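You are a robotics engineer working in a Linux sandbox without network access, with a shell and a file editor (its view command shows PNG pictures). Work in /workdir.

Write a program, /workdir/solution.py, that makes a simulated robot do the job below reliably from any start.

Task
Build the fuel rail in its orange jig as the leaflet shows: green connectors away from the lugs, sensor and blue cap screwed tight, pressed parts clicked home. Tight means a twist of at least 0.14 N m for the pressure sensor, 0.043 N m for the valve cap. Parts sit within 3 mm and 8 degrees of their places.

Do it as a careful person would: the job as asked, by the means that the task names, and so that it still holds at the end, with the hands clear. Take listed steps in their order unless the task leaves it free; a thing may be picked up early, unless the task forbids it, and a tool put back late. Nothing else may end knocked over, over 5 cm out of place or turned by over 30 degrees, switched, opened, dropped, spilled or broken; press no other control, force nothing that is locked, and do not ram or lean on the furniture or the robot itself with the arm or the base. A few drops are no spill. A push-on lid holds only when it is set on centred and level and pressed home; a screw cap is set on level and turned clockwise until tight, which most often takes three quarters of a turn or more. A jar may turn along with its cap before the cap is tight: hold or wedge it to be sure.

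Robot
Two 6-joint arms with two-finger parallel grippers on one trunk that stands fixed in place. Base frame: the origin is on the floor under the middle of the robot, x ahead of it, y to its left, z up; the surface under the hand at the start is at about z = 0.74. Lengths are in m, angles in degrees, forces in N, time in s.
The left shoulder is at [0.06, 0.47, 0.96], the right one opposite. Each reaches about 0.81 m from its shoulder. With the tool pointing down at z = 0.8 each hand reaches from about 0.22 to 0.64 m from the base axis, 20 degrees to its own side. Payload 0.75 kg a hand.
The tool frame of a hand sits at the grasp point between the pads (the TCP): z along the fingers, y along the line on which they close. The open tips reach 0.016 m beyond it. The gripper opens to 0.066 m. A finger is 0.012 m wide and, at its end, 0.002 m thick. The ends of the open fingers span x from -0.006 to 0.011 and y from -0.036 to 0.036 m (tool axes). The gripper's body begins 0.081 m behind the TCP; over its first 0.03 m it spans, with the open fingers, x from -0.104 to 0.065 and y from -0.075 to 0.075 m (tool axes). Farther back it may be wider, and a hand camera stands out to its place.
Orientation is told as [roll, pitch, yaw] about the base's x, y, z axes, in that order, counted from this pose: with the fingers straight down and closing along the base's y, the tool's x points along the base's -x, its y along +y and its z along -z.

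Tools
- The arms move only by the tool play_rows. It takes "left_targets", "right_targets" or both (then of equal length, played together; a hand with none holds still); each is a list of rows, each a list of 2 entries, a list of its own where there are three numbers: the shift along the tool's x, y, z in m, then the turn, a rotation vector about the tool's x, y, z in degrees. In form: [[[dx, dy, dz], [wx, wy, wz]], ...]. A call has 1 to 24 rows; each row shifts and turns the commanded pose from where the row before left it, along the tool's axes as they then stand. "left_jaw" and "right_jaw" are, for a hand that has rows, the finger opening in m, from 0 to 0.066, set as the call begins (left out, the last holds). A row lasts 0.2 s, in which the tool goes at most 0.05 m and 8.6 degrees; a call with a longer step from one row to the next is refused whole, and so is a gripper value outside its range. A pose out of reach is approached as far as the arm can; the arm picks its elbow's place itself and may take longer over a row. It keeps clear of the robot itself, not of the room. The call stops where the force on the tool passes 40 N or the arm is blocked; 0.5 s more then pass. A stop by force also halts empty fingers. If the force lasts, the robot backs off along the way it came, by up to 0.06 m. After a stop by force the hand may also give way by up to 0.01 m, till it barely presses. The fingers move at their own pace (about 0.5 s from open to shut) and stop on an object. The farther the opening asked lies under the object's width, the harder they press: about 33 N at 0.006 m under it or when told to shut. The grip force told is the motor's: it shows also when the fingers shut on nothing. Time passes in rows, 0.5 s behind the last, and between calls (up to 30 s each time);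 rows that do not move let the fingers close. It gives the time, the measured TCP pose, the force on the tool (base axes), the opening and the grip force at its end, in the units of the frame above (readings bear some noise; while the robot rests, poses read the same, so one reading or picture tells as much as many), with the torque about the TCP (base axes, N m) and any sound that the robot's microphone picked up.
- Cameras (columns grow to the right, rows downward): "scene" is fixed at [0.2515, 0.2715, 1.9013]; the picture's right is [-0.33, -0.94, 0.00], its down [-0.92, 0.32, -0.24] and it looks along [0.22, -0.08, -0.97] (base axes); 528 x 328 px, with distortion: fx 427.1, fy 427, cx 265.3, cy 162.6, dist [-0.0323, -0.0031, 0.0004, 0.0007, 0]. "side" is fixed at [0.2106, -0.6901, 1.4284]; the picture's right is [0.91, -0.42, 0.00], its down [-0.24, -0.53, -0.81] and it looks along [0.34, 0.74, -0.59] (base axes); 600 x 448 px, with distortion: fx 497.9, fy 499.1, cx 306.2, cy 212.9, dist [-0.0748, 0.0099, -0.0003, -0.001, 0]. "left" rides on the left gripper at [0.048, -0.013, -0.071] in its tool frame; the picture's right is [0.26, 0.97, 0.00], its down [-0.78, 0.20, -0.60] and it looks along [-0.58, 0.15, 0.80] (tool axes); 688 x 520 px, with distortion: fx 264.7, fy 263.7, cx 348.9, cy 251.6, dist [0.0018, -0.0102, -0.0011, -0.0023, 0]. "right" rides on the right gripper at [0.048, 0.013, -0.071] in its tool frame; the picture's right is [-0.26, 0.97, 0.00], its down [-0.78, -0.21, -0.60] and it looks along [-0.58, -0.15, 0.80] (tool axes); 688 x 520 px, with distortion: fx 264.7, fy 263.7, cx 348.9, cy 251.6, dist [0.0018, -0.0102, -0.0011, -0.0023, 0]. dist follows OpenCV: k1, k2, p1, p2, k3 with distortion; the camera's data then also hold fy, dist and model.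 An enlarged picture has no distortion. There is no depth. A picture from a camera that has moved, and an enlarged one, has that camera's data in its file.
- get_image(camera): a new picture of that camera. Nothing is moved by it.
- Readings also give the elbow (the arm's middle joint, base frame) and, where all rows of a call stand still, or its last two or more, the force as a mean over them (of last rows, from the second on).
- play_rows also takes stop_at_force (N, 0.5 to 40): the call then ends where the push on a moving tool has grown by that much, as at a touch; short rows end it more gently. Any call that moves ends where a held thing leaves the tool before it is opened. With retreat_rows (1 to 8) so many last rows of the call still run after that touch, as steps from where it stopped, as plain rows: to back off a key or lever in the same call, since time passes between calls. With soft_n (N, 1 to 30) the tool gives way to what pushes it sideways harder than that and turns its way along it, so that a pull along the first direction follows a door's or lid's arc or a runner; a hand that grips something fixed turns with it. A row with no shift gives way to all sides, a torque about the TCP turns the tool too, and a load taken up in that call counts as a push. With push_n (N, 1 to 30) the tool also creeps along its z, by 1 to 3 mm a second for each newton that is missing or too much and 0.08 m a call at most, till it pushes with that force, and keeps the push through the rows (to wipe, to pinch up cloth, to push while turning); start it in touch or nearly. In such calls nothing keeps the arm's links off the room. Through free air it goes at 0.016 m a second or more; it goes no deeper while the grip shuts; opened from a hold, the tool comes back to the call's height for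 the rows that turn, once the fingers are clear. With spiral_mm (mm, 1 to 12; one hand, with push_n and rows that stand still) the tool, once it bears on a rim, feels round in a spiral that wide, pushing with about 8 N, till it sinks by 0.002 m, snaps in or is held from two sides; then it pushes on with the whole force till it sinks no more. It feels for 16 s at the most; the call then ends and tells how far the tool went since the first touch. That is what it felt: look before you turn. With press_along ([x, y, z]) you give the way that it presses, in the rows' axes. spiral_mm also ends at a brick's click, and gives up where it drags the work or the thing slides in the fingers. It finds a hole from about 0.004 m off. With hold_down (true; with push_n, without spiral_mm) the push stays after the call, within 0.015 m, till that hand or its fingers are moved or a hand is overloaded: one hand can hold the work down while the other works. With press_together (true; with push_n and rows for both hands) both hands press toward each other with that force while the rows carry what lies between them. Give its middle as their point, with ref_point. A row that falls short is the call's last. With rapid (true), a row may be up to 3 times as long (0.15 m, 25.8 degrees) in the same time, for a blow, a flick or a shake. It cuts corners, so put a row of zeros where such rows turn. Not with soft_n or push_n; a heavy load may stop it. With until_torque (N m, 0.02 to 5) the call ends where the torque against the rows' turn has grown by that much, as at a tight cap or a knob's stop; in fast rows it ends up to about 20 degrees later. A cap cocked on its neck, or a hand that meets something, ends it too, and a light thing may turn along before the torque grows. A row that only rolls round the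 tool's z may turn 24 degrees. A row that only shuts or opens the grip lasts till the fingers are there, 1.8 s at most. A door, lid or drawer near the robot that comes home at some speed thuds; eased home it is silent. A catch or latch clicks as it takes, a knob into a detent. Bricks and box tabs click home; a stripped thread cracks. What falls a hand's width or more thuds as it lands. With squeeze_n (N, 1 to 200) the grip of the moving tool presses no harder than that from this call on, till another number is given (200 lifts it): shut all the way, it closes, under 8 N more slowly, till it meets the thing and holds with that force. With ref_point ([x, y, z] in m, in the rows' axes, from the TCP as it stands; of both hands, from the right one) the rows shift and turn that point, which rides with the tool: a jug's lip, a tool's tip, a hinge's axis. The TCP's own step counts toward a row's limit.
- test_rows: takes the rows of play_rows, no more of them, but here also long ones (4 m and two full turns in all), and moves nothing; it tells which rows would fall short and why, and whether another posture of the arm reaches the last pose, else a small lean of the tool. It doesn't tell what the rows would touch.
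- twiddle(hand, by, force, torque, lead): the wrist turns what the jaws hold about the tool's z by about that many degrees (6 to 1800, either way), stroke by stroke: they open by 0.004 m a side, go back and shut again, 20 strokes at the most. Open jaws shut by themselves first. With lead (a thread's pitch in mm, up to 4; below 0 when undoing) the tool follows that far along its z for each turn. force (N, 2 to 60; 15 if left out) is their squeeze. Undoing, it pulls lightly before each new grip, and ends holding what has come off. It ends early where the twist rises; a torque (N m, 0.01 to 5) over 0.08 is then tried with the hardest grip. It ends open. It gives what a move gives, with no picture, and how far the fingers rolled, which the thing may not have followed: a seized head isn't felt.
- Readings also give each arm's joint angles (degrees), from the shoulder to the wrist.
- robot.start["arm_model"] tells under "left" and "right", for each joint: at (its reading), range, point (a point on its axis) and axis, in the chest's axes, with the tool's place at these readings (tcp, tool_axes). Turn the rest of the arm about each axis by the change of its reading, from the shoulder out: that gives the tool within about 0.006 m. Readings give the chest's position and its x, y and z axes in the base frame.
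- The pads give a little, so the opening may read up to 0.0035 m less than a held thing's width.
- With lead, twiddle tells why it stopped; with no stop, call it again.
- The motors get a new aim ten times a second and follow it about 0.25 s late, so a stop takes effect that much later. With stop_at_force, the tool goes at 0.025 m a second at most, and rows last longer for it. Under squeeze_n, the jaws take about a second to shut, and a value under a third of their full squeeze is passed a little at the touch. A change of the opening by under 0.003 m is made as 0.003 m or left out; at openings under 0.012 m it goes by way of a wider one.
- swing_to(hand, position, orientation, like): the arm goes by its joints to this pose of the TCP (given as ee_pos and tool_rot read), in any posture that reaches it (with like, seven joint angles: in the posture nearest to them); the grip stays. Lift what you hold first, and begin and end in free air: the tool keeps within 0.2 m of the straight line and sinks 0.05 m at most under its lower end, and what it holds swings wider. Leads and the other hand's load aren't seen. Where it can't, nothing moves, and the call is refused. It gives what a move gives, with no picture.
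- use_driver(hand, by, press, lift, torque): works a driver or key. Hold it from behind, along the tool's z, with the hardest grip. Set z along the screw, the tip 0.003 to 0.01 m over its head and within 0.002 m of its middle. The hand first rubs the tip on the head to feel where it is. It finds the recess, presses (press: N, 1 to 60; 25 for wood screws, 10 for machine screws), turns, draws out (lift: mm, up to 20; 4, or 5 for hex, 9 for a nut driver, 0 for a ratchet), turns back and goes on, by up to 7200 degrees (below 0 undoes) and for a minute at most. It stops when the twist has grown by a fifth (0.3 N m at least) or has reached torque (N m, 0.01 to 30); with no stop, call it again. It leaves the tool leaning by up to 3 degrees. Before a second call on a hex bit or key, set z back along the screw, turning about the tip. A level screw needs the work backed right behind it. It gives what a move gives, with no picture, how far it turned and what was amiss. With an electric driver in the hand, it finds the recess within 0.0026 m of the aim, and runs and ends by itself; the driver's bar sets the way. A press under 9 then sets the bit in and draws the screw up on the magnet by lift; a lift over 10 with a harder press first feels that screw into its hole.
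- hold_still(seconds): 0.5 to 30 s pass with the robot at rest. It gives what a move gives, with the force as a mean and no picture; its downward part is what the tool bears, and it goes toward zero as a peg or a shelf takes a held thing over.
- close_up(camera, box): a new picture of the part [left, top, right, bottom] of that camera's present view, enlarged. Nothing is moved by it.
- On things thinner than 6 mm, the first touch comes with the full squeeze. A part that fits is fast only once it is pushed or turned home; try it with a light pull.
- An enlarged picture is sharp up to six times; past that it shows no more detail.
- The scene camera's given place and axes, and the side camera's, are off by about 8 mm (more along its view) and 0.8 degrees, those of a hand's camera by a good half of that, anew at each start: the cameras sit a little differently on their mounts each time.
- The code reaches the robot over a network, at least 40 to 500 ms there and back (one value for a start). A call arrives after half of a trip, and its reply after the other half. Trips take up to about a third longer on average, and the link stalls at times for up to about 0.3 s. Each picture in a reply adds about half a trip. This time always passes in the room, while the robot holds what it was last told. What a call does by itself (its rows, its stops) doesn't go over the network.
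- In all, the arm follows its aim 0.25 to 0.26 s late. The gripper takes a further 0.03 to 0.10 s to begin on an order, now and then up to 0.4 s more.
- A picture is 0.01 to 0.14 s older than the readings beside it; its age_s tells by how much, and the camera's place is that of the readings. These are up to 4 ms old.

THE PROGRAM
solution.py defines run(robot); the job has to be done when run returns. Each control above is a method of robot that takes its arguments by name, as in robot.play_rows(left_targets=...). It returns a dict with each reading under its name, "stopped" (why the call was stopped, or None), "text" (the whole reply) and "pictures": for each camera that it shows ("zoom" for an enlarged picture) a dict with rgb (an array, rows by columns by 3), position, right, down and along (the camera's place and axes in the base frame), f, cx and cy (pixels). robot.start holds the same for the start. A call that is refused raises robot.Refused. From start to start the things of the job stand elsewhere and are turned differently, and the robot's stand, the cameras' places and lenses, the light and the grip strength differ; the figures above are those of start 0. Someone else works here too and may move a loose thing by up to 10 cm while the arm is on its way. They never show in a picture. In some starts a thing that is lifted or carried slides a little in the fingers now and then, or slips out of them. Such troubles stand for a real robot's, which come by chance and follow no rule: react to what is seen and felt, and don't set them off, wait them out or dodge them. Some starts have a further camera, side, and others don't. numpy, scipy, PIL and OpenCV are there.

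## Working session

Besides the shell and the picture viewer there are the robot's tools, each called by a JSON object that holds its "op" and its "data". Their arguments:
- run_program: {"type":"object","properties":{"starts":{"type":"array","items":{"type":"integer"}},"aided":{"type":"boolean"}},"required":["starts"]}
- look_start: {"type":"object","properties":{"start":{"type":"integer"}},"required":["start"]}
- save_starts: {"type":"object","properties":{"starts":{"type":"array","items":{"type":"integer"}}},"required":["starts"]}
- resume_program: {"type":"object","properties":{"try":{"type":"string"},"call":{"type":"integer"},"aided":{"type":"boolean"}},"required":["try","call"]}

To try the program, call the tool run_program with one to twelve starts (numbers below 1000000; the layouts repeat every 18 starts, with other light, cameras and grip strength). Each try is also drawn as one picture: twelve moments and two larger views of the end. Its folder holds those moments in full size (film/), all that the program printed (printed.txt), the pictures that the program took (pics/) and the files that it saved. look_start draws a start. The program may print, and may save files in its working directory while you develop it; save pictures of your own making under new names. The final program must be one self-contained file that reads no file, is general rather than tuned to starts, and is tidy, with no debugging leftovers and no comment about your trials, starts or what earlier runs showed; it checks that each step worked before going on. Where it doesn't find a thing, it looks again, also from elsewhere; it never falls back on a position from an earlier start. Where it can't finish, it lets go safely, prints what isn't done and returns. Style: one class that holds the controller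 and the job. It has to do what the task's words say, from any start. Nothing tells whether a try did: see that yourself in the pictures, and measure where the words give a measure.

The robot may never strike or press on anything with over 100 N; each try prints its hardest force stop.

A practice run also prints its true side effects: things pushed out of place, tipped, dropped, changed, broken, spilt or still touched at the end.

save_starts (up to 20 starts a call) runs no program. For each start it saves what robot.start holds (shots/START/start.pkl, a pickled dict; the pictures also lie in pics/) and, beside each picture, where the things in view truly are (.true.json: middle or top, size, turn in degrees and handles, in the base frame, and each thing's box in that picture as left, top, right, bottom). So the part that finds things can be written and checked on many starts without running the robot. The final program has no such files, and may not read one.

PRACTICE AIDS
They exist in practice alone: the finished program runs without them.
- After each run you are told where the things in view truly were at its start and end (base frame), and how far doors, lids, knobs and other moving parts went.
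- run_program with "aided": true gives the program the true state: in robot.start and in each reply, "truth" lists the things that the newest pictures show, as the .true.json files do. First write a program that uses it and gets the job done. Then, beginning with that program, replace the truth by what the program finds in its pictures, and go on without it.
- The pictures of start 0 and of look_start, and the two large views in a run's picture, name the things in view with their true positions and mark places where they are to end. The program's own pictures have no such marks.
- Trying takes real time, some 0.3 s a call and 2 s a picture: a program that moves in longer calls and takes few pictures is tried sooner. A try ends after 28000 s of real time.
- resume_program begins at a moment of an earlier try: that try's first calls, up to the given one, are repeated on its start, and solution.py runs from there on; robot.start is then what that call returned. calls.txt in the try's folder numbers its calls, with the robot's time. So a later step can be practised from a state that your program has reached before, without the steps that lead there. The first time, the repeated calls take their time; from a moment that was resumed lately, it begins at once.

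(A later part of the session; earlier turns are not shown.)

```bash
cd /workdir && cat src/h_fit.py
```

```text
    # ------------------------------------------------------------ fitting

    @staticmethod
    def target(step):
        """The pose that the hand has to bring a step's part to."""
        return step.seat if step.cant is None else step.seat @ step.cant

    def seat_poses(self, arm, step):
        """The tool poses at which the held part is in its seat, and the effort of each."""
        part, grasps = arm.held, grasps_of(arm.held.kind)
        poses = self.target(step) @ (SPINS[:1] if part.kind in KEYED else SPINS) @ inverse(part.in_hand)
        lean = np.arctan2(-part.in_hand[0, 2], -part.in_hand[2, 2])
        drawback = grasps.drawbacks[part.grasp] + self.askew(part.kind, lean)
        costs = self.over_a_stroke(part.kind, self.delivery_effort(arm, poses))
        return poses, costs + (drawback if grasps.ends[part.grasp] == TOP else np.inf)

    @staticmethod
    def host_doubt(step):
        """How far the thing that takes a part may be from its drawn place."""
        shape, host = step.host
        to_middle = adjoint(shift(*-shape.middle) @ inverse(host) @ step.seat)
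        return to_middle @ scatter((0.8, 0.8, 0.3), 2.0 if shape is DRAWINGS['injector'] else 0.3) @ to_middle.T

    def around(self, step):
        """All that may hide some of a step's host."""
        return [(shape, pose) for shape, pose in self.fixed + self.blockers()
                if not (shape is step.host[0] and np.allclose(pose, step.host[1], atol=3))]

    def take_aim(self, arm, step):
        """Holds the part just over its seat and looks at both; gives the seat's pose as this arm has to reckon it."""
        part, (poses, costs) = arm.held, self.seat_poses(arm, step)
        seat = poses[np.argmin(costs + 0.1 * abs(self.joints(arm, poses)[0] - arm.q).max(1))] @ part.in_hand
        shape, host = step.host
        on_host, above = inverse(host) @ seat, shift(y=2.0 * (part.kind == 'bush'), z=step.depth + 9)
        if not self.travel(arm, above @ seat @ inverse(part.in_hand)):
            over_seat = np.linalg.norm((self.pose(arm) @ part.in_hand - seat)[:2, 3]) < 20
            return seat if self.slipped(arm) and over_seat else None
        for _ in range(3):
            before = part.in_hand
            view = self.picture(arm, np.vstack([self.framing(part, self.pose(arm) @ before, 8),
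                                                self.framing(part, seat, 14)]), 1.0 if part.kind == 'rail' else 2.5)
            if self.slipped(arm):
                break
            if not self.examine_held(arm, view):
                return self.set_down(arm)
            if apart(before, part.in_hand, 10, 10):
                return None
            pose = view.pose @ inverse(arm.camera) @ part.in_hand
            if part.kind != 'rail':
                fit = self.follow(view, shape, host, self.host_doubt(step), self.around(step) + [(part.drawing, pose)])
                seat = frame(seat[:3, :3], (fit.pose @ on_host)[:3, 3]) if fit.merit > LIKELY else seat
            miss = difference(above @ seat, pose)
            if np.linalg.norm(miss[:2]) < 3 and np.linalg.norm(miss[3:]) < 3 * DEG:
                break
            self.move(arm, above @ seat @ inverse(part.in_hand), 8)
        return seat

    def miss(self, arm, goal, point):
        """How far a point of the tool frame is from where it would be with the tool at the goal."""
        return carried(self.pose(arm), point) - carried(goal, point)

    def bear(self, arm, goal, point, force):
        """Pushes down at a point of the tool frame with about this force, along the line that leads to the goal."""
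        q, lower = self.joints(arm, shift(z=self.miss(arm, goal, point)[2] - np.array([0, 3])) @ goal)[0]
        way = np.sign(lower - arm.q) * (abs(lower - arm.q) > 0.05 * DEG)
        self.send(arm, [q - self.lag(arm, q, way) + self.yielding(arm, q, (0, 0, -force), point)] * 3)

    def hover(self, arm, goal, point, tolerance):
        """Comes down to a pose; as the joints' friction scatters the arm, this is repeated till a point is over its aim."""
        for attempt in range(8):
            self.drive(arm, self.straight(arm, shift(z=7) @ goal, goal, 2.4), True)
            miss = np.linalg.norm(self.miss(arm, goal, point) * (1, 1, 0.2))
            if miss < tolerance * (1 + attempt / 6) or self.slipped(arm):
                break
            self.move(arm, shift(z=7) @ goal)

    def push(self, arm, goal, point, depth, most):
        """Feeds down the last stretch to the goal with a rising force, till it clicks; gives the height that is left."""
        force, self.clicked = 3.0, False
        if self.miss(arm, goal, point)[2] > depth + 2:
            self.hover(arm, shift(z=depth + 2) @ goal, point, 1.1)
        height = self.miss(arm, goal, point)[2]
        while force <= (most if height < depth - RIM else min(most, 11)) and height > (-4 if most > 9 else -1.5):
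            if self.clicked or self.slipped(arm):
                break
            self.bear(arm, goal, point, force)
            before, height = height, self.miss(arm, goal, point)[2]
            force += 0 if before - height > 1 else 2 if force < 9 else 3
        self.anchor(arm)
        return height

    def spin_path(self, arm, pose, start, end):
        """The joint path that turns the held part, at this pose, about its axis from one angle to another."""
        angles = np.linspace(start, end, int(abs(end - start) / (7.6 * DEG)) + 2)[1:]
        return list(self.joints(arm, pose @ turn('z', angles) @ inverse(arm.held.in_hand))[0])

    def stroke(self, arm, pose, start, end, push=0.0):
        """Turns the hand clockwise about the part's axis; gives the torque, in N m, that the wrist reads at the end."""
        self.send(arm, self.aims(arm, self.spin_path(arm, pose, start, end), push)[0])
        return -arm.told[:3, 2] @ self.reading[arm.name + '_torque']

    def spin_range(self, arm, seat):
        """The angles between which the arm can turn the held part with ease, half a turn apart at most."""
        angles = np.arange(-12, 13) * 15 * DEG
        costs = self.delivery_effort(arm, seat @ turn('z', angles) @ inverse(arm.held.in_hand))
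        _, low, high = min((costs[i:j + 1].max() - 0.3 * (j - i) + 0.02 * i, i, j)
                           for i in range(13) for j in range(max(12, i + 3), i + 13))
        return angles[high], angles[low]

    def screw(self, arm, step, seat, height):
        """Turns the held part by more than its thread's length, and on till the fingers slip on it; tells if tight."""
        part, opening = arm.held, grasps_of(arm.held.kind).openings[arm.held.grasp]
        (high, low), pitch = self.spin_range(arm, seat), PITCHES[part.kind] / (2 * np.pi)
        pose, slips = shift(z=height) @ seat, 0
        self.stroke(arm, pose, 0, low, push=3)
        self.anchor(arm)
        self.grip(arm, opening)
        self.drive(arm, self.spin_path(arm, pose, low, low + 30 * DEG))
        idle = [self.stroke(arm, pose, low + angle * DEG, low + (angle - 10) * DEG) for angle in (30, 20, 10)]
        for height in np.arange(height + pitch * (2 * low - high), -3.5, pitch * (low - high)):
            pose, arm.jaw = shift(z=max(height, 0.5)) @ seat, opening
            self.anchor(arm)
            self.drive(arm, [arm.q] * 3 + self.spin_path(arm, pose, low, high))
            self.grip(arm, 0.0)
            twist = self.stroke(arm, pose, high, low)
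            idle += [twist] * int(height > 0.5)
            slips = slips + 1 if twist - np.median(idle) > SLIP_TWIST and not self.slipped(arm) else 0
            if slips >= 2 and height < -1.3:
                start = min(high, low + 90 * DEG)
                return part.kind == 'valve cap' or self.tighten(arm, seat, start, low, np.median(idle))
        return False

    def tighten(self, arm, seat, start, end, idle):
        """Takes the sensor by its hexagon and turns it in small steps till the twist is well over what is asked."""
        in_hand = arm.held.in_hand
        pose = shift(z=HEXAGON_HEIGHT - carried(inverse(in_hand), (PAD_X, 0, BITES[0][0]))[2]) @ seat
        self.anchor(arm)
        self.grip(arm, HEXAGON_OPENING)
        self.drive(arm, self.spin_path(arm, seat, end, start))
        self.move(arm, pose @ turn('z', start) @ inverse(in_hand), 4, True)
        self.grip(arm, 0.0)
        angles = np.arange(start, end, -4 * DEG)
        tight = any(self.stroke(arm, pose, a, b) - idle > SENSOR_TWIST for a, b in zip(angles, angles[1:]))
        self.grip(arm, HEXAGON_OPENING)
        return tight

    def inspect(self, arm, step):
        """Looks at the part that was left in a seat; gives its offset from the seat, measured against its host."""
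        part, (shape, host) = step.part, step.host
        view = self.picture(arm, self.framing(part, part.pose, 14), 1.5 if part.kind == 'rail' else 3)
        base = self.follow(view, shape, host, self.host_doubt(step), self.around(step))
        error = base.pose @ inverse(host) if base.merit > LIKELY else np.eye(4)
        lean, spin = 1.0 if step.cant is None else 8.0, 1.0 if part.kind in KEYED else 15.0
        to_middle = adjoint(shift(z=5 - part.drawing.middle[2]))
        doubt = to_middle @ scatter((0.6, 0.6, 1.5), (lean, lean, spin)) @ to_middle.T
        poses = error @ np.array([part.pose, step.seat, self.target(step)])
        fit = self.follow(view, part.drawing, poses, doubt, self.fixed + self.blockers(part))
        if fit.merit < LIKELY:
            return None
        part.pose = inverse(error) @ fit.pose
        offset = difference(step.seat, part.pose)
        return np.r_[offset[:3], slant(part.pose), offset[5] * (part.kind in KEYED)]

    def check(self, arm, step, home):
        """Decides from a look at it whether a step is done, or its part is to be pressed again, or has gone astray."""
        part = step.part
        offset = self.inspect(arm, step) if self.covered(part, self.pose(arm) @ arm.camera) < 0.3 else None
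        for _ in range(2):
            if offset is None:
                offset = self.inspect(self.look_at(part), step)
        if offset is None and home:
            step.done = True
        elif offset is None:
            step.part = None
            self.look_for(part)
        elif np.linalg.norm(offset[:3]) < 2.2 and abs(offset[3:]).max() < (1.5 if part.kind == 'rail' else 6) * DEG:
            step.done = home or part.kind in LAID
        elif part.kind == 'rail' or np.linalg.norm(offset[:2]) > 4 or offset[3] > 35 * DEG:
            step.part = None
        if step.done and part.kind in KEYED:
            part.pose = step.seat

    def stand_up(self, arm, step):
        """Opens the fingers at a part that stands aslant in its hole, and nudges its head over its foot."""
        lean, width = step.cant[:3, 2] * (1, 1, 0), arm.opening
        self.grip(arm, grasps_of(step.kind).openings[arm.held.grasp])
        self.move(arm, shift(*-13 * lean - (arm.opening - width) / 2 * unit(lean)) @ self.pose(arm), 2)

    def fit(self, arm, step, seat):
        """Lays, presses or screws the held part into its seat, and checks it; one that won't go in is kept in hand."""
        part, depth = arm.held, step.depth - (self.target(step) - step.seat)[2, 3]
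        most = PUSHES.get(part.kind, 30) if step.cant is None else 5
        height = self.push(arm, seat @ inverse(part.in_hand), part.in_hand[:3, 3], depth, most)
        home = self.clicked
        if self.slipped(arm):
            height = 0.0
        elif not home and height > depth - RIM:
            self.move(arm, shift(z=10) @ self.pose(arm), 5)
            return
        elif part.kind in PITCHES:
            home = self.screw(arm, step, seat, height)
            self.anchor(arm)
        elif step.cant is not None and not home:
            self.stand_up(arm, step)
        spun = turn('z', np.arctan2(seat[1, 0], seat[0, 0]))
        step.part, part.pose = part, shift(z=0 if home else max(height, 0)) @ step.seat @ spun
        self.let_go(arm, 50 if part.kind in ('rail', 'sensor') else 35)
        self.check(arm, step, home)

    def press(self, step):
        """Presses a part that stands loose in its seat home with the tip of one finger."""
        part, count = step.part, 1500
        top, astray = [carried(pose, (0, 0, part.drawing.corners[:, 2].max())) for pose in (step.seat, part.pose)]
        poses = hand_turns(self.rng, count, 35)
        points = np.c_[PAD_X + np.clip(-40 * poses[:, 2, 0], -4, 4), self.rng.choice((-1, 1), count) * (OPEN / 2 + 1),
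                       np.full(count, TIP)]
        poses[:, :3, 3] = top - (poses[:, :3, :3] @ points[:, :, None])[:, :, 0]
        touches = shift(*astray - top) @ poses
        costs = np.array([self.effort(arm, poses, (OPEN, OPEN), part) + 8 * abs(poses[:, 2, 1]) +
                          np.minimum(self.effort(arm, touches, (OPEN, OPEN), part), 10) / 2 +
                          0.3 * abs(self.joints(arm, poses)[0] - arm.q).max(1) for arm in self.arms])
        index, k = np.unravel_index(costs.argmin(), costs.shape)
        arm, touch = self.arms[index], touches[k]
        arm.jaw = OPEN
        if costs.min() < np.inf and self.travel(arm, shift(z=15) @ touch):
            self.move(arm, shift(z=1) @ touch, 3, True)
            self.bear(arm, touch, points[k], 4)
            self.push(arm, poses[k], points[k], step.depth + 10, 33)
            self.move(arm, self.pose(arm) @ shift(z=-35), 12)
            self.check(arm, step, self.clicked)

    # ------------------------------------------------------------ the job

    def loose(self, kind=None):
        return [part for part in self.parts if kind in (None, part.kind) and
                not any(step.part is part for step in self.steps)]

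    def last_step(self, part):
        """The number of the last step that may need this part."""
        return max(k for k, step in enumerate(self.steps) if step.kind == part.kind)

    def room_at(self, part, offset=(0, 0, 0)):
        """The least effort of gripping a part where it lies, or beside that place."""
        grasps = grasps_of(part.kind)
        poses = shift(*offset) @ part.pose @ inverse(grasps.poses)
        return min((self.effort(arm, poses, grasps.spans, part) + grasps.drawbacks).min() for arm in self.arms)

    def set_down(self, arm):
        """Empties a hand onto the table."""
        for _ in range(3):
            if self.still_holds(arm):
                self.put_down(arm, self.fitting_efforts(arm.held, self.steps[self.last_step(arm.held)].seat))

    def set_aside(self, part):
        """Moves a part to a free place on the table."""
        for _ in range(3):
            arm = self.pick(part, self.fitting_efforts(part, self.steps[self.last_step(part)].seat))
            if arm:
                return self.set_down(arm)

    def make_way(self):
        """Moves the parts that lie in the way of the work, or that would be hard to get at by the time they're needed."""
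        for part in self.loose():
            if part.pose is None or part.kind == 'rail' or (abs(part.pose[:2, 3]) > (330, 170)).any():
                continue
            points = carried(part.pose, part.drawing.skin)
            cover, effort = self.heights(points, 5, part), self.room_at(part)
            with self.as_built([step for step in self.steps[:self.last_step(part)] if not step.done]):
                hindered = (self.heights(points, 5, part) > cover).any() or self.room_at(part) > effort + SETTING
            if hindered:
                self.set_aside(part)

    def plan_shove(self, part, way):
        """The effort, the arm and the first pose of a stroke of the shut fingers that moves a part this way."""
        points, count = carried(part.pose, part.drawing.skin), 40000
        sunk = [(self.heights(points + gone * way, 0, part) > points[:, 2] + 1).mean() for gone in (0, 8, 20)]
        starts, options = hand_turns(self.rng, count, 52), [(np.inf, None, None)]
        starts[:, :3, 3] = self.rng.choice(points, count) - self.rng.uniform(4, 14, (count, 1)) * way - \
            starts[:, :3, :3] @ (PAD_X, 0, TIP)
        hulls, tips = [carried(part.pose, hull) for hull in part.drawing.hulls], fingers(0)[fingers(0)[:, 2] > -8]
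        for arm in self.arms if max(sunk) < sunk[0] + 0.04 else ():
            poses = starts[self.joints(arm, starts)[1] & (starts[:, 2, 3] > 0)][:1500]
            costs = np.max([self.effort(arm, shift(*gone * way) @ poses, (0, 0), part) for gone in (0, 15, 30)], axis=0)
            off_middle = np.cross((poses @ shift(PAD_X, 0, TIP))[:, :3, 3] - carried(part.pose, part.drawing.middle), way)
            costs += np.linalg.norm(off_middle, axis=1) / 2.5
            rows = np.argsort(costs)[:500]
            spots = tips @ np.swapaxes(poses[rows, :3, :3], 1, 2) + poses[rows, None, :3, 3]
            gaps, bites = [distance_from(hulls, spots + gone * way).min(1) for gone in (0, 12)]
            costs = costs[rows] + np.maximum(bites + 4, 0) - 3 * way @ unit(self.shoulder(arm) - points.mean(0))
            options += [(cost, arm, pose) for cost, pose, fit in zip(costs, poses[rows], (gaps > 1.5) & (bites < -2)) if fit]
        return min(options, key=lambda option: option[0])

    def shove(self, part):
        """Pushes a part that no hand can grip a little way along the table."""
        options, room = [], self.room_at(part)
        for way in SPINS[::2, :3, 0]:
            rooms = np.array([self.room_at(part, gone * way) for gone in (20, 45)])
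            cost, arm, start = self.plan_shove(part, way) if rooms.min() <= room - 0.5 else (np.inf, None, None)
            if cost < np.inf:
                options.append((cost + np.minimum(rooms, 15) @ (0.7, 0.5) + self.rng.uniform(0, 1.5), way, arm, start))
        if not options:
            return
        (_, way, arm, start), before = min(options, key=lambda option: option[0]), part.pose
        arm.jaw = OPEN
        self.travel(arm, self.standoff(arm, start, part))
        if self.examine(arm, part):
            start, arm.jaw = shift(*(part.pose - before)[:2, 3]) @ start, 0.0
            if self.travel(arm, shift(z=30) @ start) and self.move(arm, start, 6, True):
                self.move(arm, shift(*30 * way) @ start, 3)
                self.move(arm, shift(z=40) @ self.pose(arm), 12)
                part.pose = shift(*22 * way) @ part.pose
            self.grip(arm, OPEN)
        self.look_for(part)

    def free(self, part):
        """Makes room for the fingers at a part: its nearest neighbour is moved away, or else the part itself."""
        points = carried(part.pose, part.drawing.skin)
        gaps = [(distance_from([carried(other.pose, hull) for hull in other.drawing.hulls], points).min(), other)
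                for other in self.loose() if other is not part and other.pose is not None and other.kind != 'rail']
        for gap, other in sorted(gaps, key=lambda pair: pair[0]):
            if gap < 30 and self.room_at(other) < 8:
                return self.set_aside(other)
        return self.shove(part)

    def fetch(self, step):
        """Gets a part for a step into a hand that can fit it; gives that arm."""
        searches = meetings = 0
        for _ in range(14):
            arm = next((arm for arm in self.arms if self.still_holds(arm)), None)
            known = [part for part in self.loose(step.kind) if part.pose is not None]
            fitting = self.fitting_efforts(self.loose(step.kind)[0], self.target(step))
            if arm:
                own = self.seat_poses(arm, step)[1].min()
                if own < fitting.min() + SETTING + 1:
                    return arm
                meetings += 1
                by_foot = grasps_of(step.kind).ends[arm.held.grasp] == FOOT
                meeting = self.plan_meeting(arm, fitting) if by_foot and meetings % 4 else None
                if meeting and meeting.cost < np.inf and meeting.fitting < fitting.min() + SETTING + 2:
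                    self.hand_over(arm, meeting)
                elif not self.put_down(arm, fitting) and own < np.inf:
                    return arm
            elif len(known) < len(self.loose(step.kind)) and searches < (1 if known else 3):
                searches += 1
                self.survey()
            elif known:
                efforts = [self.picking_efforts(part, part.pose, fitting).min() for part in known]
                self.pick(known[np.argmin(np.minimum(efforts, self.rng.uniform(40, 50, len(known))))], fitting)
        return None

    def plan_cant(self, step):
        """Where no hand can bring a bush in upright, it is stood aslant in the mouth of its hole; gives that slant."""
        part = self.loose(step.kind)[0]
        best, least = None, self.fitting_efforts(part, step.seat).min()
        for tilt, heading in product((8, 14, 20, 26) if step.kind == 'bush' else (), range(0, 181, 15)):
            cant, drawback = shift(z=7.8) @ turn('z', heading * DEG) @ turn('y', tilt * DEG) @ shift(z=-4), 4 + tilt / 5
            if least > drawback:
                cost = drawback + self.fitting_efforts(part, step.seat @ cant).min()
                best, least = (cant, cost) if cost < least else (best, least)
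        return best

    def refit(self, step):
        """Grips a part again that stands in its seat but isn't home, and fits it from there."""
        part, seat = step.part, step.part.pose.copy()
        arm = self.take(part, self.fitting_efforts(part, step.seat))
        step.part = part if part.pose is not None and np.allclose(part.pose[:2, 3], seat[:2, 3], atol=3) else None
        if arm:
            seat = self.pose(arm) @ part.in_hand
            self.fit(arm, step, shift(*seat[:2, 3], step.seat[2, 3]) @ turn('z', np.arctan2(seat[1, 0], seat[0, 0])))

    def perform(self, step):
        """Carries out one step, in several attempts if need be; tells whether it is done."""
        self.make_way()
        step.cant = self.plan_cant(step)
        for _ in range(9):
            if step.part and step.kind in (*PITCHES, 'ring'):
                self.refit(step)
            elif step.part:
                self.press(step)
            else:
                arm = self.fetch(step)
                if arm is None:
                    break
                seat = self.take_aim(arm, step)
                if seat is not None:
                    self.fit(arm, step, seat)
            if step.done:
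                break
        return step.done

    def run(self):
        try:
            if self.get_ready():
                for _ in range(2):
                    if any(part.pose is None for part in self.parts):
                        self.survey()
                all(self.perform(step) for step in self.steps)
        except self.robot.Refused as refusal:
            print('The robot refused a move:', refusal)
        with suppress(self.robot.Refused):
            for arm in self.arms:
                self.set_down(arm)
            for arm in self.arms:
                self.park(arm)
        missing = [step.kind for step in self.steps if not step.done]
        print('Not done: ' + ', '.join(missing) + '.' if missing else 'The fuel rail is built.')


def run(robot):
    FuelRailJob(robot).run()
```

```bash
cd /workdir && diff src_bak4/d_control.py src/d_control.py; diff src_bak4/g_handle.py src/g_handle.py; cat dev/exp43.py; cat dev/exp44.py; cat dev/common.py dev/full.py dev/harness.py
```

```text
390,405c390,425
<     def tucked(self, arm, shoulder):
<         """A free pose with the shoulder at this angle and under little load, in which the rail's length lies level."""
<         waist, elbow, yaw, roll = self.rng.uniform((20, 50, -180, -58), (80, 115, 180, 58), (30000, 4)).T * DEG
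<         wrists = self.pose(arm, np.c_[waist, np.full(30000, shoulder), elbow, np.zeros((30000, 3))]) @ shift(z=-HAND)
<         poses = turn('z', yaw) @ turn('x', roll) @ inverse(arm.held.in_hand)
<         poses[:, :3, 3] = wrists[:, :3, 3] + HAND * poses[:, :3, 2]
<         q, usable = self.joints(arm, poses)
<         loads = shoulder_load(q, arm.held.weight) - SHOULDER_LIFTS
<         usable &= (loads < 0) & (poses[:, 2, 3] > 40) & (poses[:, 2, 3] < 180)
<         for end in (-190, 190):
<             usable &= self.on_bench((poses @ arm.held.in_hand @ shift(x=end))[:, :3, 3], -20)
<         costs = 3 * np.maximum(loads + 0.7, 0) + abs(roll) + abs(q - arm.q) @ (1, 0, 0, 0.3, 0, 0.5) + strain(q) / 2
<         poses, costs = poses[usable][:3000], costs[usable][:3000]
<         room = self.headroom(poses, self.riders(arm)[::2], 20)
<         costs = np.where(room > 12, costs + abs(room - 35) / 60, np.inf)
<         return next((poses[k] for k in np.argsort(costs)[:30] if costs[k] < np.inf and self.route(arm, poses[k])[1] < 8), None)
---
>     def resting_places(self, arm, count):
>         """Random poses on the table for what the arm holds, and the arm's joints at each."""
>         part, rests = arm.held, self.rests_for(arm.held)
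>         spots = np.c_[self.rng.uniform(240, 700, count), self.rng.normal(0, 260, count), np.zeros(count)]
>         poses = shift(*(carried(self.base, spots) * (1, 1, 0)).T) @ turn('z', self.rng.uniform(0, 2 * np.pi, count)) @ \
>             rests[self.rng.integers(len(rests), size=count)]
>         q, usable = self.joints(arm, poses @ inverse(part.in_hand))
>         return poses[usable], q[usable]
> 
>     def vacant(self, part, poses, margin):
>         """At which of these poses a part has the bare table under it, with a margin round it."""
>         free = np.ones(len(poses), bool)
>         for point in part.drawing.skin[::3]:
>             spots = poses[free, :3, :3] @ point + poses[free, :3, 3]
>             free[free] = (self.heights(spots, margin) == 0) & self.on_bench(spots, margin - 7)
>         return free
> 
>     def plan_lane(self, arm):
>         """The first and last tool pose of a free lane along which the rail can be drawn in over the table."""
>         part, to_tool = arm.held, inverse(arm.held.in_hand)
>         poses, q = self.resting_places(arm, 100000)
>         poses = poses[q[:, 1] > arm.q[1]]
>         poses = np.repeat(poses[self.vacant(part, poses, 10)][:1000], 20, axis=0)
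>         ways = unit((self.shoulder(arm) - poses[:, :3, 3]) * (1, 1, 0) + self.rng.normal(0, (250, 250, 0), (len(poses), 3)))
>         lengths = self.rng.uniform(20, 160, len(poses))
>         lanes = shift(*np.moveaxis(np.linspace(0, ways * lengths[:, None], 6), -1, 0)) @ poses
>         (first, last), usable = self.joints(arm, lanes[[0, -1]] @ to_tool)
>         costs = lengths / 80 + abs(first - arm.q).max(1) + 8 * np.maximum(shoulder_load(last, part.weight) - EASY_LOAD, 0)
>         free = usable.all(0) & (last[:, 1] < arm.q[1] - 3 * DEG)
>         for stage in lanes[1:]:
>             free[free] = self.vacant(part, stage[free], 10)
>         rows = np.flatnonzero(free)[np.argsort(costs[free])[:300]]
>         lanes = lanes[[0, -1]][:, rows] @ to_tool
>         costs = costs[rows] + (self.delivery_effort(arm, lanes[0]) + self.delivery_effort(arm, lanes[1])) / 4
>         return next((lanes[:, k] for k in np.argsort(costs)[:40]
>                      if costs[k] < np.inf and self.route(arm, shift(z=20) @ lanes[0, k])[1] < 8), None)
408c428
<         """Swings the rail away from the back of the bench, tucks it under the forearm, and so raises the shoulder."""
---
>         """Swings the rail away from the back of the bench, and lets the table bear it while the shoulder is raised."""
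410,413c430,434
<         for shoulder in (arm.q[1], 28 * DEG):
<             pose = None if self.slipped(arm) else self.tucked(arm, shoulder)
<             if pose is None or not self.drive(arm, self.route(arm, pose)[0]):
<                 return
---
>         lane = None if self.slipped(arm) else self.plan_lane(arm)
>         if lane is not None and self.drive(arm, self.route(arm, shift(z=20) @ lane[0])[0]) and self.move(arm, lane[0], 5):
>             path = self.straight(arm, lane[0], lane[1], 6)
>             self.send(arm, self.aims(arm, path + path[-1:], arm.held.weight)[0])
>             self.move(arm, shift(z=30) @ self.pose(arm), 8)
83c83,84
<                 if cost[k] < best.cost and all(self.headroom(options[k], self.riders(arm), 30) > 25
---
>                 if cost[k] < best.cost and all(self.headroom(options[k], self.riders(arm), 30) > 25 and
>                                                self.headroom(options[k] @ shift(z=-130), HAND_SKIN, 5) > 0
104,109c105,106
<         part, rests, count = arm.held, self.rests_for(arm.held), 40000
<         spots = np.c_[self.rng.uniform(240, 700, count), self.rng.normal(0, 260, count), np.zeros(count)]
<         poses = shift(*(carried(self.base, spots) * (1, 1, 0)).T) @ turn('z', self.rng.uniform(0, 2 * np.pi, count)) @ \
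<             rests[self.rng.integers(len(rests), size=count)]
<         q, free = self.joints(arm, poses @ inverse(part.in_hand))
<         free &= (strain(q) < 4) & (q[:, 1] > (arm.q[1] if arm.pinned else -np.pi))
---
>         part, (poses, q) = arm.held, self.resting_places(arm, 40000)
>         free = (strain(q) < 4) & (q[:, 1] > (arm.q[1] if arm.pinned else -np.pi))
111,113c108
<             for point in part.drawing.skin[::3]:
<                 spots = poses[free, :3, :3] @ point + poses[free, :3, 3]
<                 free[free] = (self.heights(spots, 12 if part.kind == 'rail' else 22) == 0) & self.on_bench(spots, 15)
---
>             free[free] = self.vacant(part, poses[free], 12 if part.kind == 'rail' else 22)
139,140c134,135
<         arm.jaw, planned = grasps.openings[grasp], grasps.poses[grasp]
<         goal = pose @ inverse(planned)
---
>         arm.jaw, planned, depth = grasps.openings[grasp], grasps.poses[grasp], grasps.depths[grasp]
>         goal, spot = pose @ inverse(planned), np.array([PAD_X, 0, depth])
143,145c138,142
<         spot = carried(inverse(planned), (PAD_X, 0, BITES[0][0]))
<         miss = carried(inverse(self.pose(arm)) @ pose, spot) - carried(planned, spot)
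<         if np.linalg.norm(miss) < 7:
---
>         miss = carried(inverse(self.pose(arm)) @ goal, spot) - spot
>         if (TIP - depth) / 2 < miss[2] < 7:
>             self.move(arm, goal @ shift(z=miss[2]), 6, True)
>             miss = carried(inverse(self.pose(arm)) @ goal, spot) - spot
>         if np.linalg.norm(miss) < 7 and depth + miss[2] < TIP:
189c186
<         for bearable in (8, 12, 16):
---
>         for bearable in (6.5, 6.5, 6.5, 8, 12, 16):


class Y(X):
    def look(self, arm, tag):
        part = arm.held
        before = part.in_hand
        pads = shift(PAD_X, 0, BITES[0][0])
        ok = self.examine_held(arm, self.picture(arm, self.framing(part, self.pose(arm) @ before, 8), 1.0))
        d = difference(pads, part.in_hand @ inverse(before) @ pads)
        self.say('LOOK', tag, ok, r1(d[:3]), r1(d[3:] / DEG), 'open %.1f' % arm.opening, 'grip', self.reading[arm.name + '_finger_force'], 'roll %.0f' % (slant(self.pose(arm) @ part.in_hand) / DEG))

    def tuck(self, arm, most):
        n = 60000
        waist, elbow, yaw, roll = self.rng.uniform((20, 40, -180, -most), (80, 115, 180, most), (n, 4)).T * DEG
        wrists = self.pose(arm, np.c_[waist, np.full(n, self.q2), elbow, np.zeros((n, 3))]) @ shift(z=-HAND)
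        poses = turn('z', yaw) @ turn('x', roll) @ inverse(arm.held.in_hand)
        poses[:, :3, 3] = wrists[:, :3, 3] + HAND * poses[:, :3, 2]
        q, usable = self.joints(arm, poses)
        loads = shoulder_load(q, arm.held.weight)
        usable &= (poses[:, 2, 3] > 40) & (poses[:, 2, 3] < 180)
        for end in (-190, 190):
            usable &= self.on_bench((poses @ arm.held.in_hand @ shift(x=end))[:, :3, 3], -20)
        costs = 6 * loads + abs(q - arm.q) @ (0.5, 0, 0, 0.3, 0, 0.5) + strain(q) / 4
        rows = np.flatnonzero(usable)[np.argsort(costs[usable])[:3000]]
        rows = rows[self.headroom(poses[rows], self.riders(arm)[::2], 20) > 12]
        return next((poses[k] for k in rows[:40] if self.route(arm, poses[k])[1] < 8), None)

    def relieve(self, arm):
        self.look(arm, 'picked')
        self.drive(arm, self.route(arm, self.pose(arm, np.r_[max(arm.q[0], 56 * DEG), arm.q[1:]]))[0])
        self.look(arm, 'swung')
        self.q2 = arm.q[1]
        for most in (1, 10, 18, 26, 34, 42):
            pose = self.tuck(arm, most)
            if pose is None or self.slipped(arm):
                self.say('no tuck', most)
                continue
            self.drive(arm, self.route(arm, pose)[0])
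            self.look(arm, 'tuck %d' % most)
            q = arm.q.copy()
            path = [q + np.array([0, -k, k * 0.6, 0, k * 0.4, 0]) * DEG for k in (1, 2, 3, 4, 4, 4)]
            self.send(arm, self.aims(arm, path)[0])
            self.say('RAISE load %.2f' % shoulder_load(q, 4.0), (q / DEG).round(), 'by %.1f' % ((q[1] - arm.q[1]) / DEG))
            self.send(arm, self.aims(arm, path[2::-1] + [q, q])[0])
        self.look(arm, 'end')
        raise SystemError


def trial(robot):
    d = os.path.basename(os.getcwd()).split('_')[1]
    n = {'start26': 108, 'start29': 108, 'start19': 110}[d]
    job = Y.restore(robot, '/workdir/runs/047_%s/state%04d.pkl' % (d, n))
    for arm in job.arms:
        job.read(arm)
    job.perform(job.steps[0])


class Y(X):
    def look(self, arm, tag):
        part = arm.held
        before = part.in_hand
        pads = shift(PAD_X, 0, BITES[0][0])
        ok = self.examine_held(arm, self.picture(arm, self.framing(part, self.pose(arm) @ before, 8), 1.0))
        d = difference(pads, part.in_hand @ inverse(before) @ pads)
        self.say('LOOK', tag, ok, r1(d[:3]), r1(d[3:] / DEG), 'open %.1f' % arm.opening, 'grip', self.reading[arm.name + '_finger_force'], 'roll %.0f' % (slant(self.pose(arm) @ part.in_hand) / DEG))

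    def tuck(self, arm, most, wanted):
        n = 60000
        waist, elbow, yaw, roll = self.rng.uniform((45, 40, -180, -most), (80, 115, 180, most), (n, 4)).T * DEG
        wrists = self.pose(arm, np.c_[waist, np.full(n, self.q2), elbow, np.zeros((n, 3))]) @ shift(z=-HAND)
        poses = turn('z', yaw) @ turn('x', roll) @ inverse(arm.held.in_hand)
        poses[:, :3, 3] = wrists[:, :3, 3] + HAND * poses[:, :3, 2]
        q, usable = self.joints(arm, poses)
        loads = shoulder_load(q, arm.held.weight)
        usable &= (poses[:, 2, 3] > 40) & (poses[:, 2, 3] < 180)
        for end in (-190, 190):
            usable &= self.on_bench((poses @ arm.held.in_hand @ shift(x=end))[:, :3, 3], -20)
        costs = 30 * abs(loads - wanted) + abs(q - arm.q) @ (0.5, 0, 0, 0.3, 0, 0.5) + strain(q) / 4
        rows = np.flatnonzero(usable)[np.argsort(costs[usable])[:3000]]
        rows = rows[self.headroom(poses[rows], self.riders(arm)[::2], 20) > 12]
        return next((poses[k] for k in rows[:40] if self.route(arm, poses[k])[1] < 8), None)

    def relieve(self, arm):
        self.look(arm, 'picked')
        self.drive(arm, self.route(arm, self.pose(arm, np.r_[max(arm.q[0], 56 * DEG), arm.q[1:]]))[0])
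        self.look(arm, 'swung')
        self.q2 = arm.q[1]
        for wanted in (10.6, 10.4, 10.2, 10.0, 9.8, 9.6, 9.4):
            most = 1
            pose = self.tuck(arm, most, wanted)
            if pose is None or self.slipped(arm):
                self.say('no tuck', most)
                continue
            self.drive(arm, self.route(arm, pose)[0])
            q = arm.q.copy()
            path = [q + np.array([0, -k, k * 0.6, 0, k * 0.4, 0]) * DEG for k in (1, 2, 3, 4, 4, 4)]
            self.send(arm, self.aims(arm, path)[0])
            self.say('RAISE load %.2f' % shoulder_load(q, 4.0), (q / DEG).round(), 'by %.1f' % ((q[1] - arm.q[1]) / DEG), 'end load %.2f' % shoulder_load(arm.q, 4.0), self.reading[arm.name + '_wrist_force'])
            self.send(arm, self.aims(arm, path[2::-1] + [q, q])[0])
        self.look(arm, 'end')
        raise SystemError


def trial(robot):
    d = os.path.basename(os.getcwd()).split('_')[1]
    n = {'start26': 108, 'start29': 108, 'start19': 110}[d]
    job = Y.restore(robot, '/workdir/runs/047_%s/state%04d.pkl' % (d, n))
    for arm in job.arms:
        job.read(arm)
    job.perform(job.steps[0])


import resource, fcntl, select, ctypes


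def r1(v):
    return np.round(v, 1)


class X(Dev):
    shots = 0
    trail = []
    stop_after = None

    def follow(self, view, shape, pose, doubt, blockers):
        fit = super().follow(view, shape, pose, doubt, blockers)
        pose = np.reshape(pose, (-1, 4, 4))[0]
        d = difference(pose, fit.pose)
        self.shots += 1
        name = 'f%04d_%d.jpg' % (self.robot.n, self.shots)
        overlay(view, [(shape, fit.pose)], name)
        kind = next((k for k, s in DRAWINGS.items() if s is shape), 'jig')
        self.say('  follow', kind, name, 'merit %.2f' % fit.merit, r1(carried(fit.pose, shape.middle) - carried(pose, shape.middle)), r1(pose[:3, :3] @ d[3:] / DEG))
        return fit

    def sight_jig(self, view, doubt=None):
        return FuelRailJob.sight_jig(self, view, doubt)

    def survey(self, around=None, reach=2000.0):
        self.say('survey', around, reach)
        lock = None
        while lock is None and around is None:
            for k in range(3):
                f = open('/tmp/survey%d.lock' % k, 'w')
                try:
                    fcntl.flock(f, fcntl.LOCK_EX | fcntl.LOCK_NB)
                    lock = f
                    break
                except OSError:
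                    f.close()
            else:
                select.select([], [], [], 2)
        super().survey(around, reach)
        ctypes.CDLL('libc.so.6').malloc_trim(0)
        if lock:
            lock.close()
        if around is None and not self.steps[0].done:
            self.checkpoint('survey')

    def scan(self, around=None, reach=2000.0):
        views = super().scan(around, reach)
        self.say('views', len(views))
        return views

    def take(self, part, fitting):
        self.say('take', part.kind, r1(part.pose[:3, 3]), 'tilt %.0f' % (slant(part.pose) / DEG))
        return super().take(part, fitting)

    def close_on(self, arm, part, grasp, pose):
        r = super().close_on(arm, part, grasp, pose)
        g = grasps_of(part.kind)
        self.say('  close_on', arm.name, 'w %.1f end %d lean %.0f' % (g.widths[grasp], g.ends[grasp], g.leans[grasp] / DEG), 'open %.1f' % arm.opening, 'FAILED' if r is None else r1((r - g.poses[grasp])[[0, 2], 3]), 'q', (arm.q / DEG).round())
        return r

    def put_down(self, arm, fitting):
        part = arm.held
        r = super().put_down(arm, fitting)
        self.say('put down', r, None if part.pose is None else r1(part.pose[:3, 3]))
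        return r

    def hand_over(self, giver, meeting):
        self.say('meeting cost %.1f fitting %.1f' % (meeting.cost, meeting.fitting))
        super().hand_over(giver, meeting)
        self.say('handed', [a.held is not None for a in self.arms], [round(a.opening, 1) for a in self.arms])

    def set_aside(self, part):
        self.say('SET ASIDE', part.kind)
        super().set_aside(part)

    def shove(self, part):
        self.say('SHOVE', part.kind, r1(part.pose[:3, 3]), 'room %.1f' % self.room_at(part))
        super().shove(part)
        self.say('shoved', None if part.pose is None else (r1(part.pose[:3, 3]), 'room %.1f' % self.room_at(part)))

    def relieve(self, arm):
        super().relieve(arm)
        self.say('  relieved', (arm.q / DEG).round(1), 'load %.2f' % shoulder_load(arm.q, 4.0))

    def look_at(self, part):
        before = [self.covered(part, self.pose(a) @ a.camera) for a in self.arms]
        arm = super().look_at(part)
        self.say('  look_at', part.kind, arm.name, 'covered', np.round(before, 2), '-> %.2f' % self.covered(part, self.pose(arm) @ arm.camera))
        return arm

    def look_for(self, part):
        self.say('LOST', part.kind)
        super().look_for(part)

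    def bear(self, arm, goal, point, force):
        if not self.trail:
            self.trail.append('at %s' % r1(self.miss(arm, goal, point)))
        super().bear(arm, goal, point, force)
        self.trail.append('%d:%.1f' % (force, self.miss(arm, goal, point)[2]))

    def push(self, arm, goal, point, depth, most):
        self.trail = []
        h = super().push(arm, goal, point, depth, most)
        self.say('  push', arm.name, ' '.join(self.trail), 'CLICK' if self.clicked else 'no click', r1(self.miss(arm, goal, point)), 'open %.1f' % arm.opening, 'q', (arm.q / DEG).round())
        return h

    def plan_cant(self, step):
        s = super().plan_cant(step)
        if s is not None:
            self.say('  cant', r1(s[:3, 2]), r1(slant(s) / DEG))
        return s

    def plan_lane(self, arm):
        lane = super().plan_lane(arm)
        if lane is None:
            self.say('  NO LANE from', (arm.q / DEG).round(1))
        else:
            q = self.joints(arm, lane)[0]
            self.say('  lane from', (arm.q / DEG).round(1), 'via', (q / DEG).round().tolist(), 'load', shoulder_load(q, 4.0).round(2), r1(lane[:, :3, 3]).tolist())
        return lane

    def stroke(self, arm, pose, start, end, push=0.0):
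        t = super().stroke(arm, pose, start, end, push)
        self.trail.append('%.2f' % t)
        self.last_stroke = r1((self.pose(arm) @ arm.held.in_hand - pose)[:3, 3])
        return t

    def screw(self, arm, step, seat, height):
        self.trail = []
        self.say('  range', r1(np.array(self.spin_range(arm, seat)) / DEG))
        ok = super().screw(arm, step, seat, height)
        self.say('  screw', ok, ' '.join(self.trail), self.last_stroke)
        return ok

    def inspect(self, arm, step):
        o = super().inspect(arm, step)
        self.say('  inspect', None if o is None else (r1(o[:3]), r1(o[3:] / DEG)))
        return o

    def perform(self, step):
        if step.done:
            return True
        self.say('STEP', step.kind, step.seat[:2, 3])
        ok = super().perform(step)
        self.checkpoint('%s %s' % (step.kind, 'DONE' if ok else 'FAILED'))
        return ok and step.kind != self.stop_after

    def drive(self, arm, path, exact=False):
        q0 = arm.q.copy()
        ok = super().drive(arm, path, exact)
        with open('drives.pkl', 'ab') as f:
            pickle.dump((arm.side, arm.held.weight if arm.held else 0, ok, exact, q0, np.array(path[-3:]), arm.bias.copy(), arm.q.copy(), self.robot.n), f)
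        return ok


def resumed(robot, path, stop_after=None):
    job = X.restore(robot, path)
    job.stop_after = stop_after
    job.get_ready = lambda: True
    for arm in job.arms:
        job.read(arm)
    return job


def trial(robot):
    X(robot).run()


# ---------------------------------------------------------------- development harness
import pickle, time, os, traceback, sys
np.set_printoptions(precision=2, suppress=True, linewidth=200)
cv2.setNumThreads(1)
LOG = open('log.txt', 'a')


def note(*a):
    print(*a, file=LOG, flush=True)


class Tap:
    def __init__(self, robot):
        self.inner, self.start, self.Refused, self.n = robot, robot.start, robot.Refused, 0
        self.file = open('tape.pkl', 'wb')
        self.truth = robot.start.get('truth')
        self.clock = 0
        pickle.dump(('start', {}, robot.start), self.file)

    def __getattr__(self, name):
        def go(**k):
            r = getattr(self.inner, name)(**k)
            self.n += 1
            self.clock = r.get('clock', self.clock)
            self.truth = r.get('truth', self.truth)
            slim = dict(r)
            slim['pictures'] = {c: {**p, 'rgb': cv2.imencode('.png', p['rgb'], [cv2.IMWRITE_PNG_COMPRESSION, 1])[1]} for c, p in (r.get('pictures') or {}).items()}
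            pickle.dump((name, k, slim), self.file)
            self.file.flush()
            odd = [l for l in r['text'].split('\n') if not l.startswith(('left', 'right', 'chest', 'clock', 'stops so far'))]
            if name != 'close_up' and odd:
                note('   #%d %s:' % (self.n, name), ' | '.join(odd)[:400])
            return r
        return go


def overlay(view, things, name, gain=1.0):
    t = view.tones
    l = t[..., 0] + np.log(136)
    b = l - 2 * t[..., 2] / 3
    g = l + t[..., 2] / 3 - t[..., 1] / 2
    im = np.clip((np.exp(np.dstack([b, g, g + t[..., 1]])) - 8) * gain, 0, 255).astype(np.uint8).copy()
    cv2.drawContours(im, cv2.findContours(view.masked.copy(), cv2.RETR_LIST, cv2.CHAIN_APPROX_NONE)[0], -1, (255, 0, 255), 1)
    for shape, pose in things:
        rows = edges(view, shape, pose)
        if len(rows):
            px, across, _ = trace(view, rows, pose)
            for p, a in zip(px, across[:, ::-1] * [1.5, -1.5]):
                cv2.line(im, tuple(((p - a) * 16).astype(int)), tuple(((p + a) * 16).astype(int)), (255, 255, 0), 1, cv2.LINE_AA, 4)
    if name:
        cv2.imwrite(name, im)
    return im


class Dev(FuelRailJob):
    def __init__(self, robot):
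        super().__init__(robot if type(robot).__name__ != 'Robot' else Tap(robot))

    def say(self, *a):
        note('#%d t=%.0f cpu=%.0f' % (self.robot.n, self.robot.clock, time.process_time()), *a)

    def checkpoint(self, tag=''):
        state = {k: v for k, v in self.__dict__.items() if k not in ('robot', 'maps', 'barred', 'reading', 'stop_after') and not callable(v)}
        state['barred'] = cv2.imencode('.png', self.barred)[1]
        pickle.dump(state, open('state%04d.pkl' % self.robot.n, 'wb'))
        self.say('checkpoint', tag)

    @classmethod
    def restore(cls, robot, path):
        self = cls.__new__(cls)
        self.__dict__.update(pickle.load(open(path, 'rb')))
        self.robot, self.maps, self.reading = robot if type(robot).__name__ != 'Robot' else Tap(robot), {}, robot.start
        self.robot.n = int(path[-8:-4])
        self.barred = cv2.imdecode(self.barred, 0)
        for part in self.parts:
            part.drawing = DRAWINGS[part.kind]
            part.weight = WEIGHTS.get(part.kind, 0.2)
        self.fixed = [(FIXTURE, np.eye(4))]
        for arm in self.arms:
            arm.pinned = False
            arm.setbacks = getattr(arm, 'setbacks', [])
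        old, self.steps, self.clicked = getattr(self, 'steps', []), leaflet(), False
        fitted = [p for p in self.parts if getattr(p, 'fitted', False)]
        for s, o in zip(self.steps, old):
            s.done, s.part = o.done, getattr(o, "part", None)
            if s.done and s.part is None:
                s.part = next(p for p in fitted if p.kind == s.kind and not any(t.part is p for t in self.steps))
        return self

    def find_camera(self, arm):
        s = super().find_camera(arm)
        d = difference(arm.told_camera, arm.camera)
        self.say('camera', arm.name, '%.2f' % s, arm.camera[:3, 3] - arm.told_camera[:3, 3], d[3:] / DEG)
        return s

    def sight_jig(self, view, doubt=None):
        before = self.pose(view.arm, view.q) @ view.arm.camera
        ok = super().sight_jig(view, doubt)
        d = difference(before @ inverse(view.arm.camera), view.pose @ inverse(view.arm.camera))
        self.say('jig', view.arm.name, ok, d[:3], d[3:] / DEG)
        return ok


def run(robot):
    try:
        trial(robot)
    except Exception:
        note(traceback.format_exc())
        print('EXCEPTION', traceback.format_exc()[-300:])


def legacy(robot, S):
    """A job restored from the old survey checkpoints."""
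    import glob
    job = Dev.restore(robot, sorted(glob.glob('/workdir/runs/013_start%d/state*.pkl' % S))[-1])
    views, _ = pickle.load(open('/workdir/runs/013_start%d/survey.pkl' % S, 'rb'))
    for v in views:
        v.tones = v.tones.astype(np.float32)
    job.map_clutter(views)
    job.parts = [Record(kind=k, drawing=DRAWINGS[k], pose=p, last=None, weight=WEIGHTS.get(k, 0.2), fitted=False)
                 for k, p in pickle.load(open('/workdir/tmp/parts%d.pkl' % S, 'rb'))]
    return job
```

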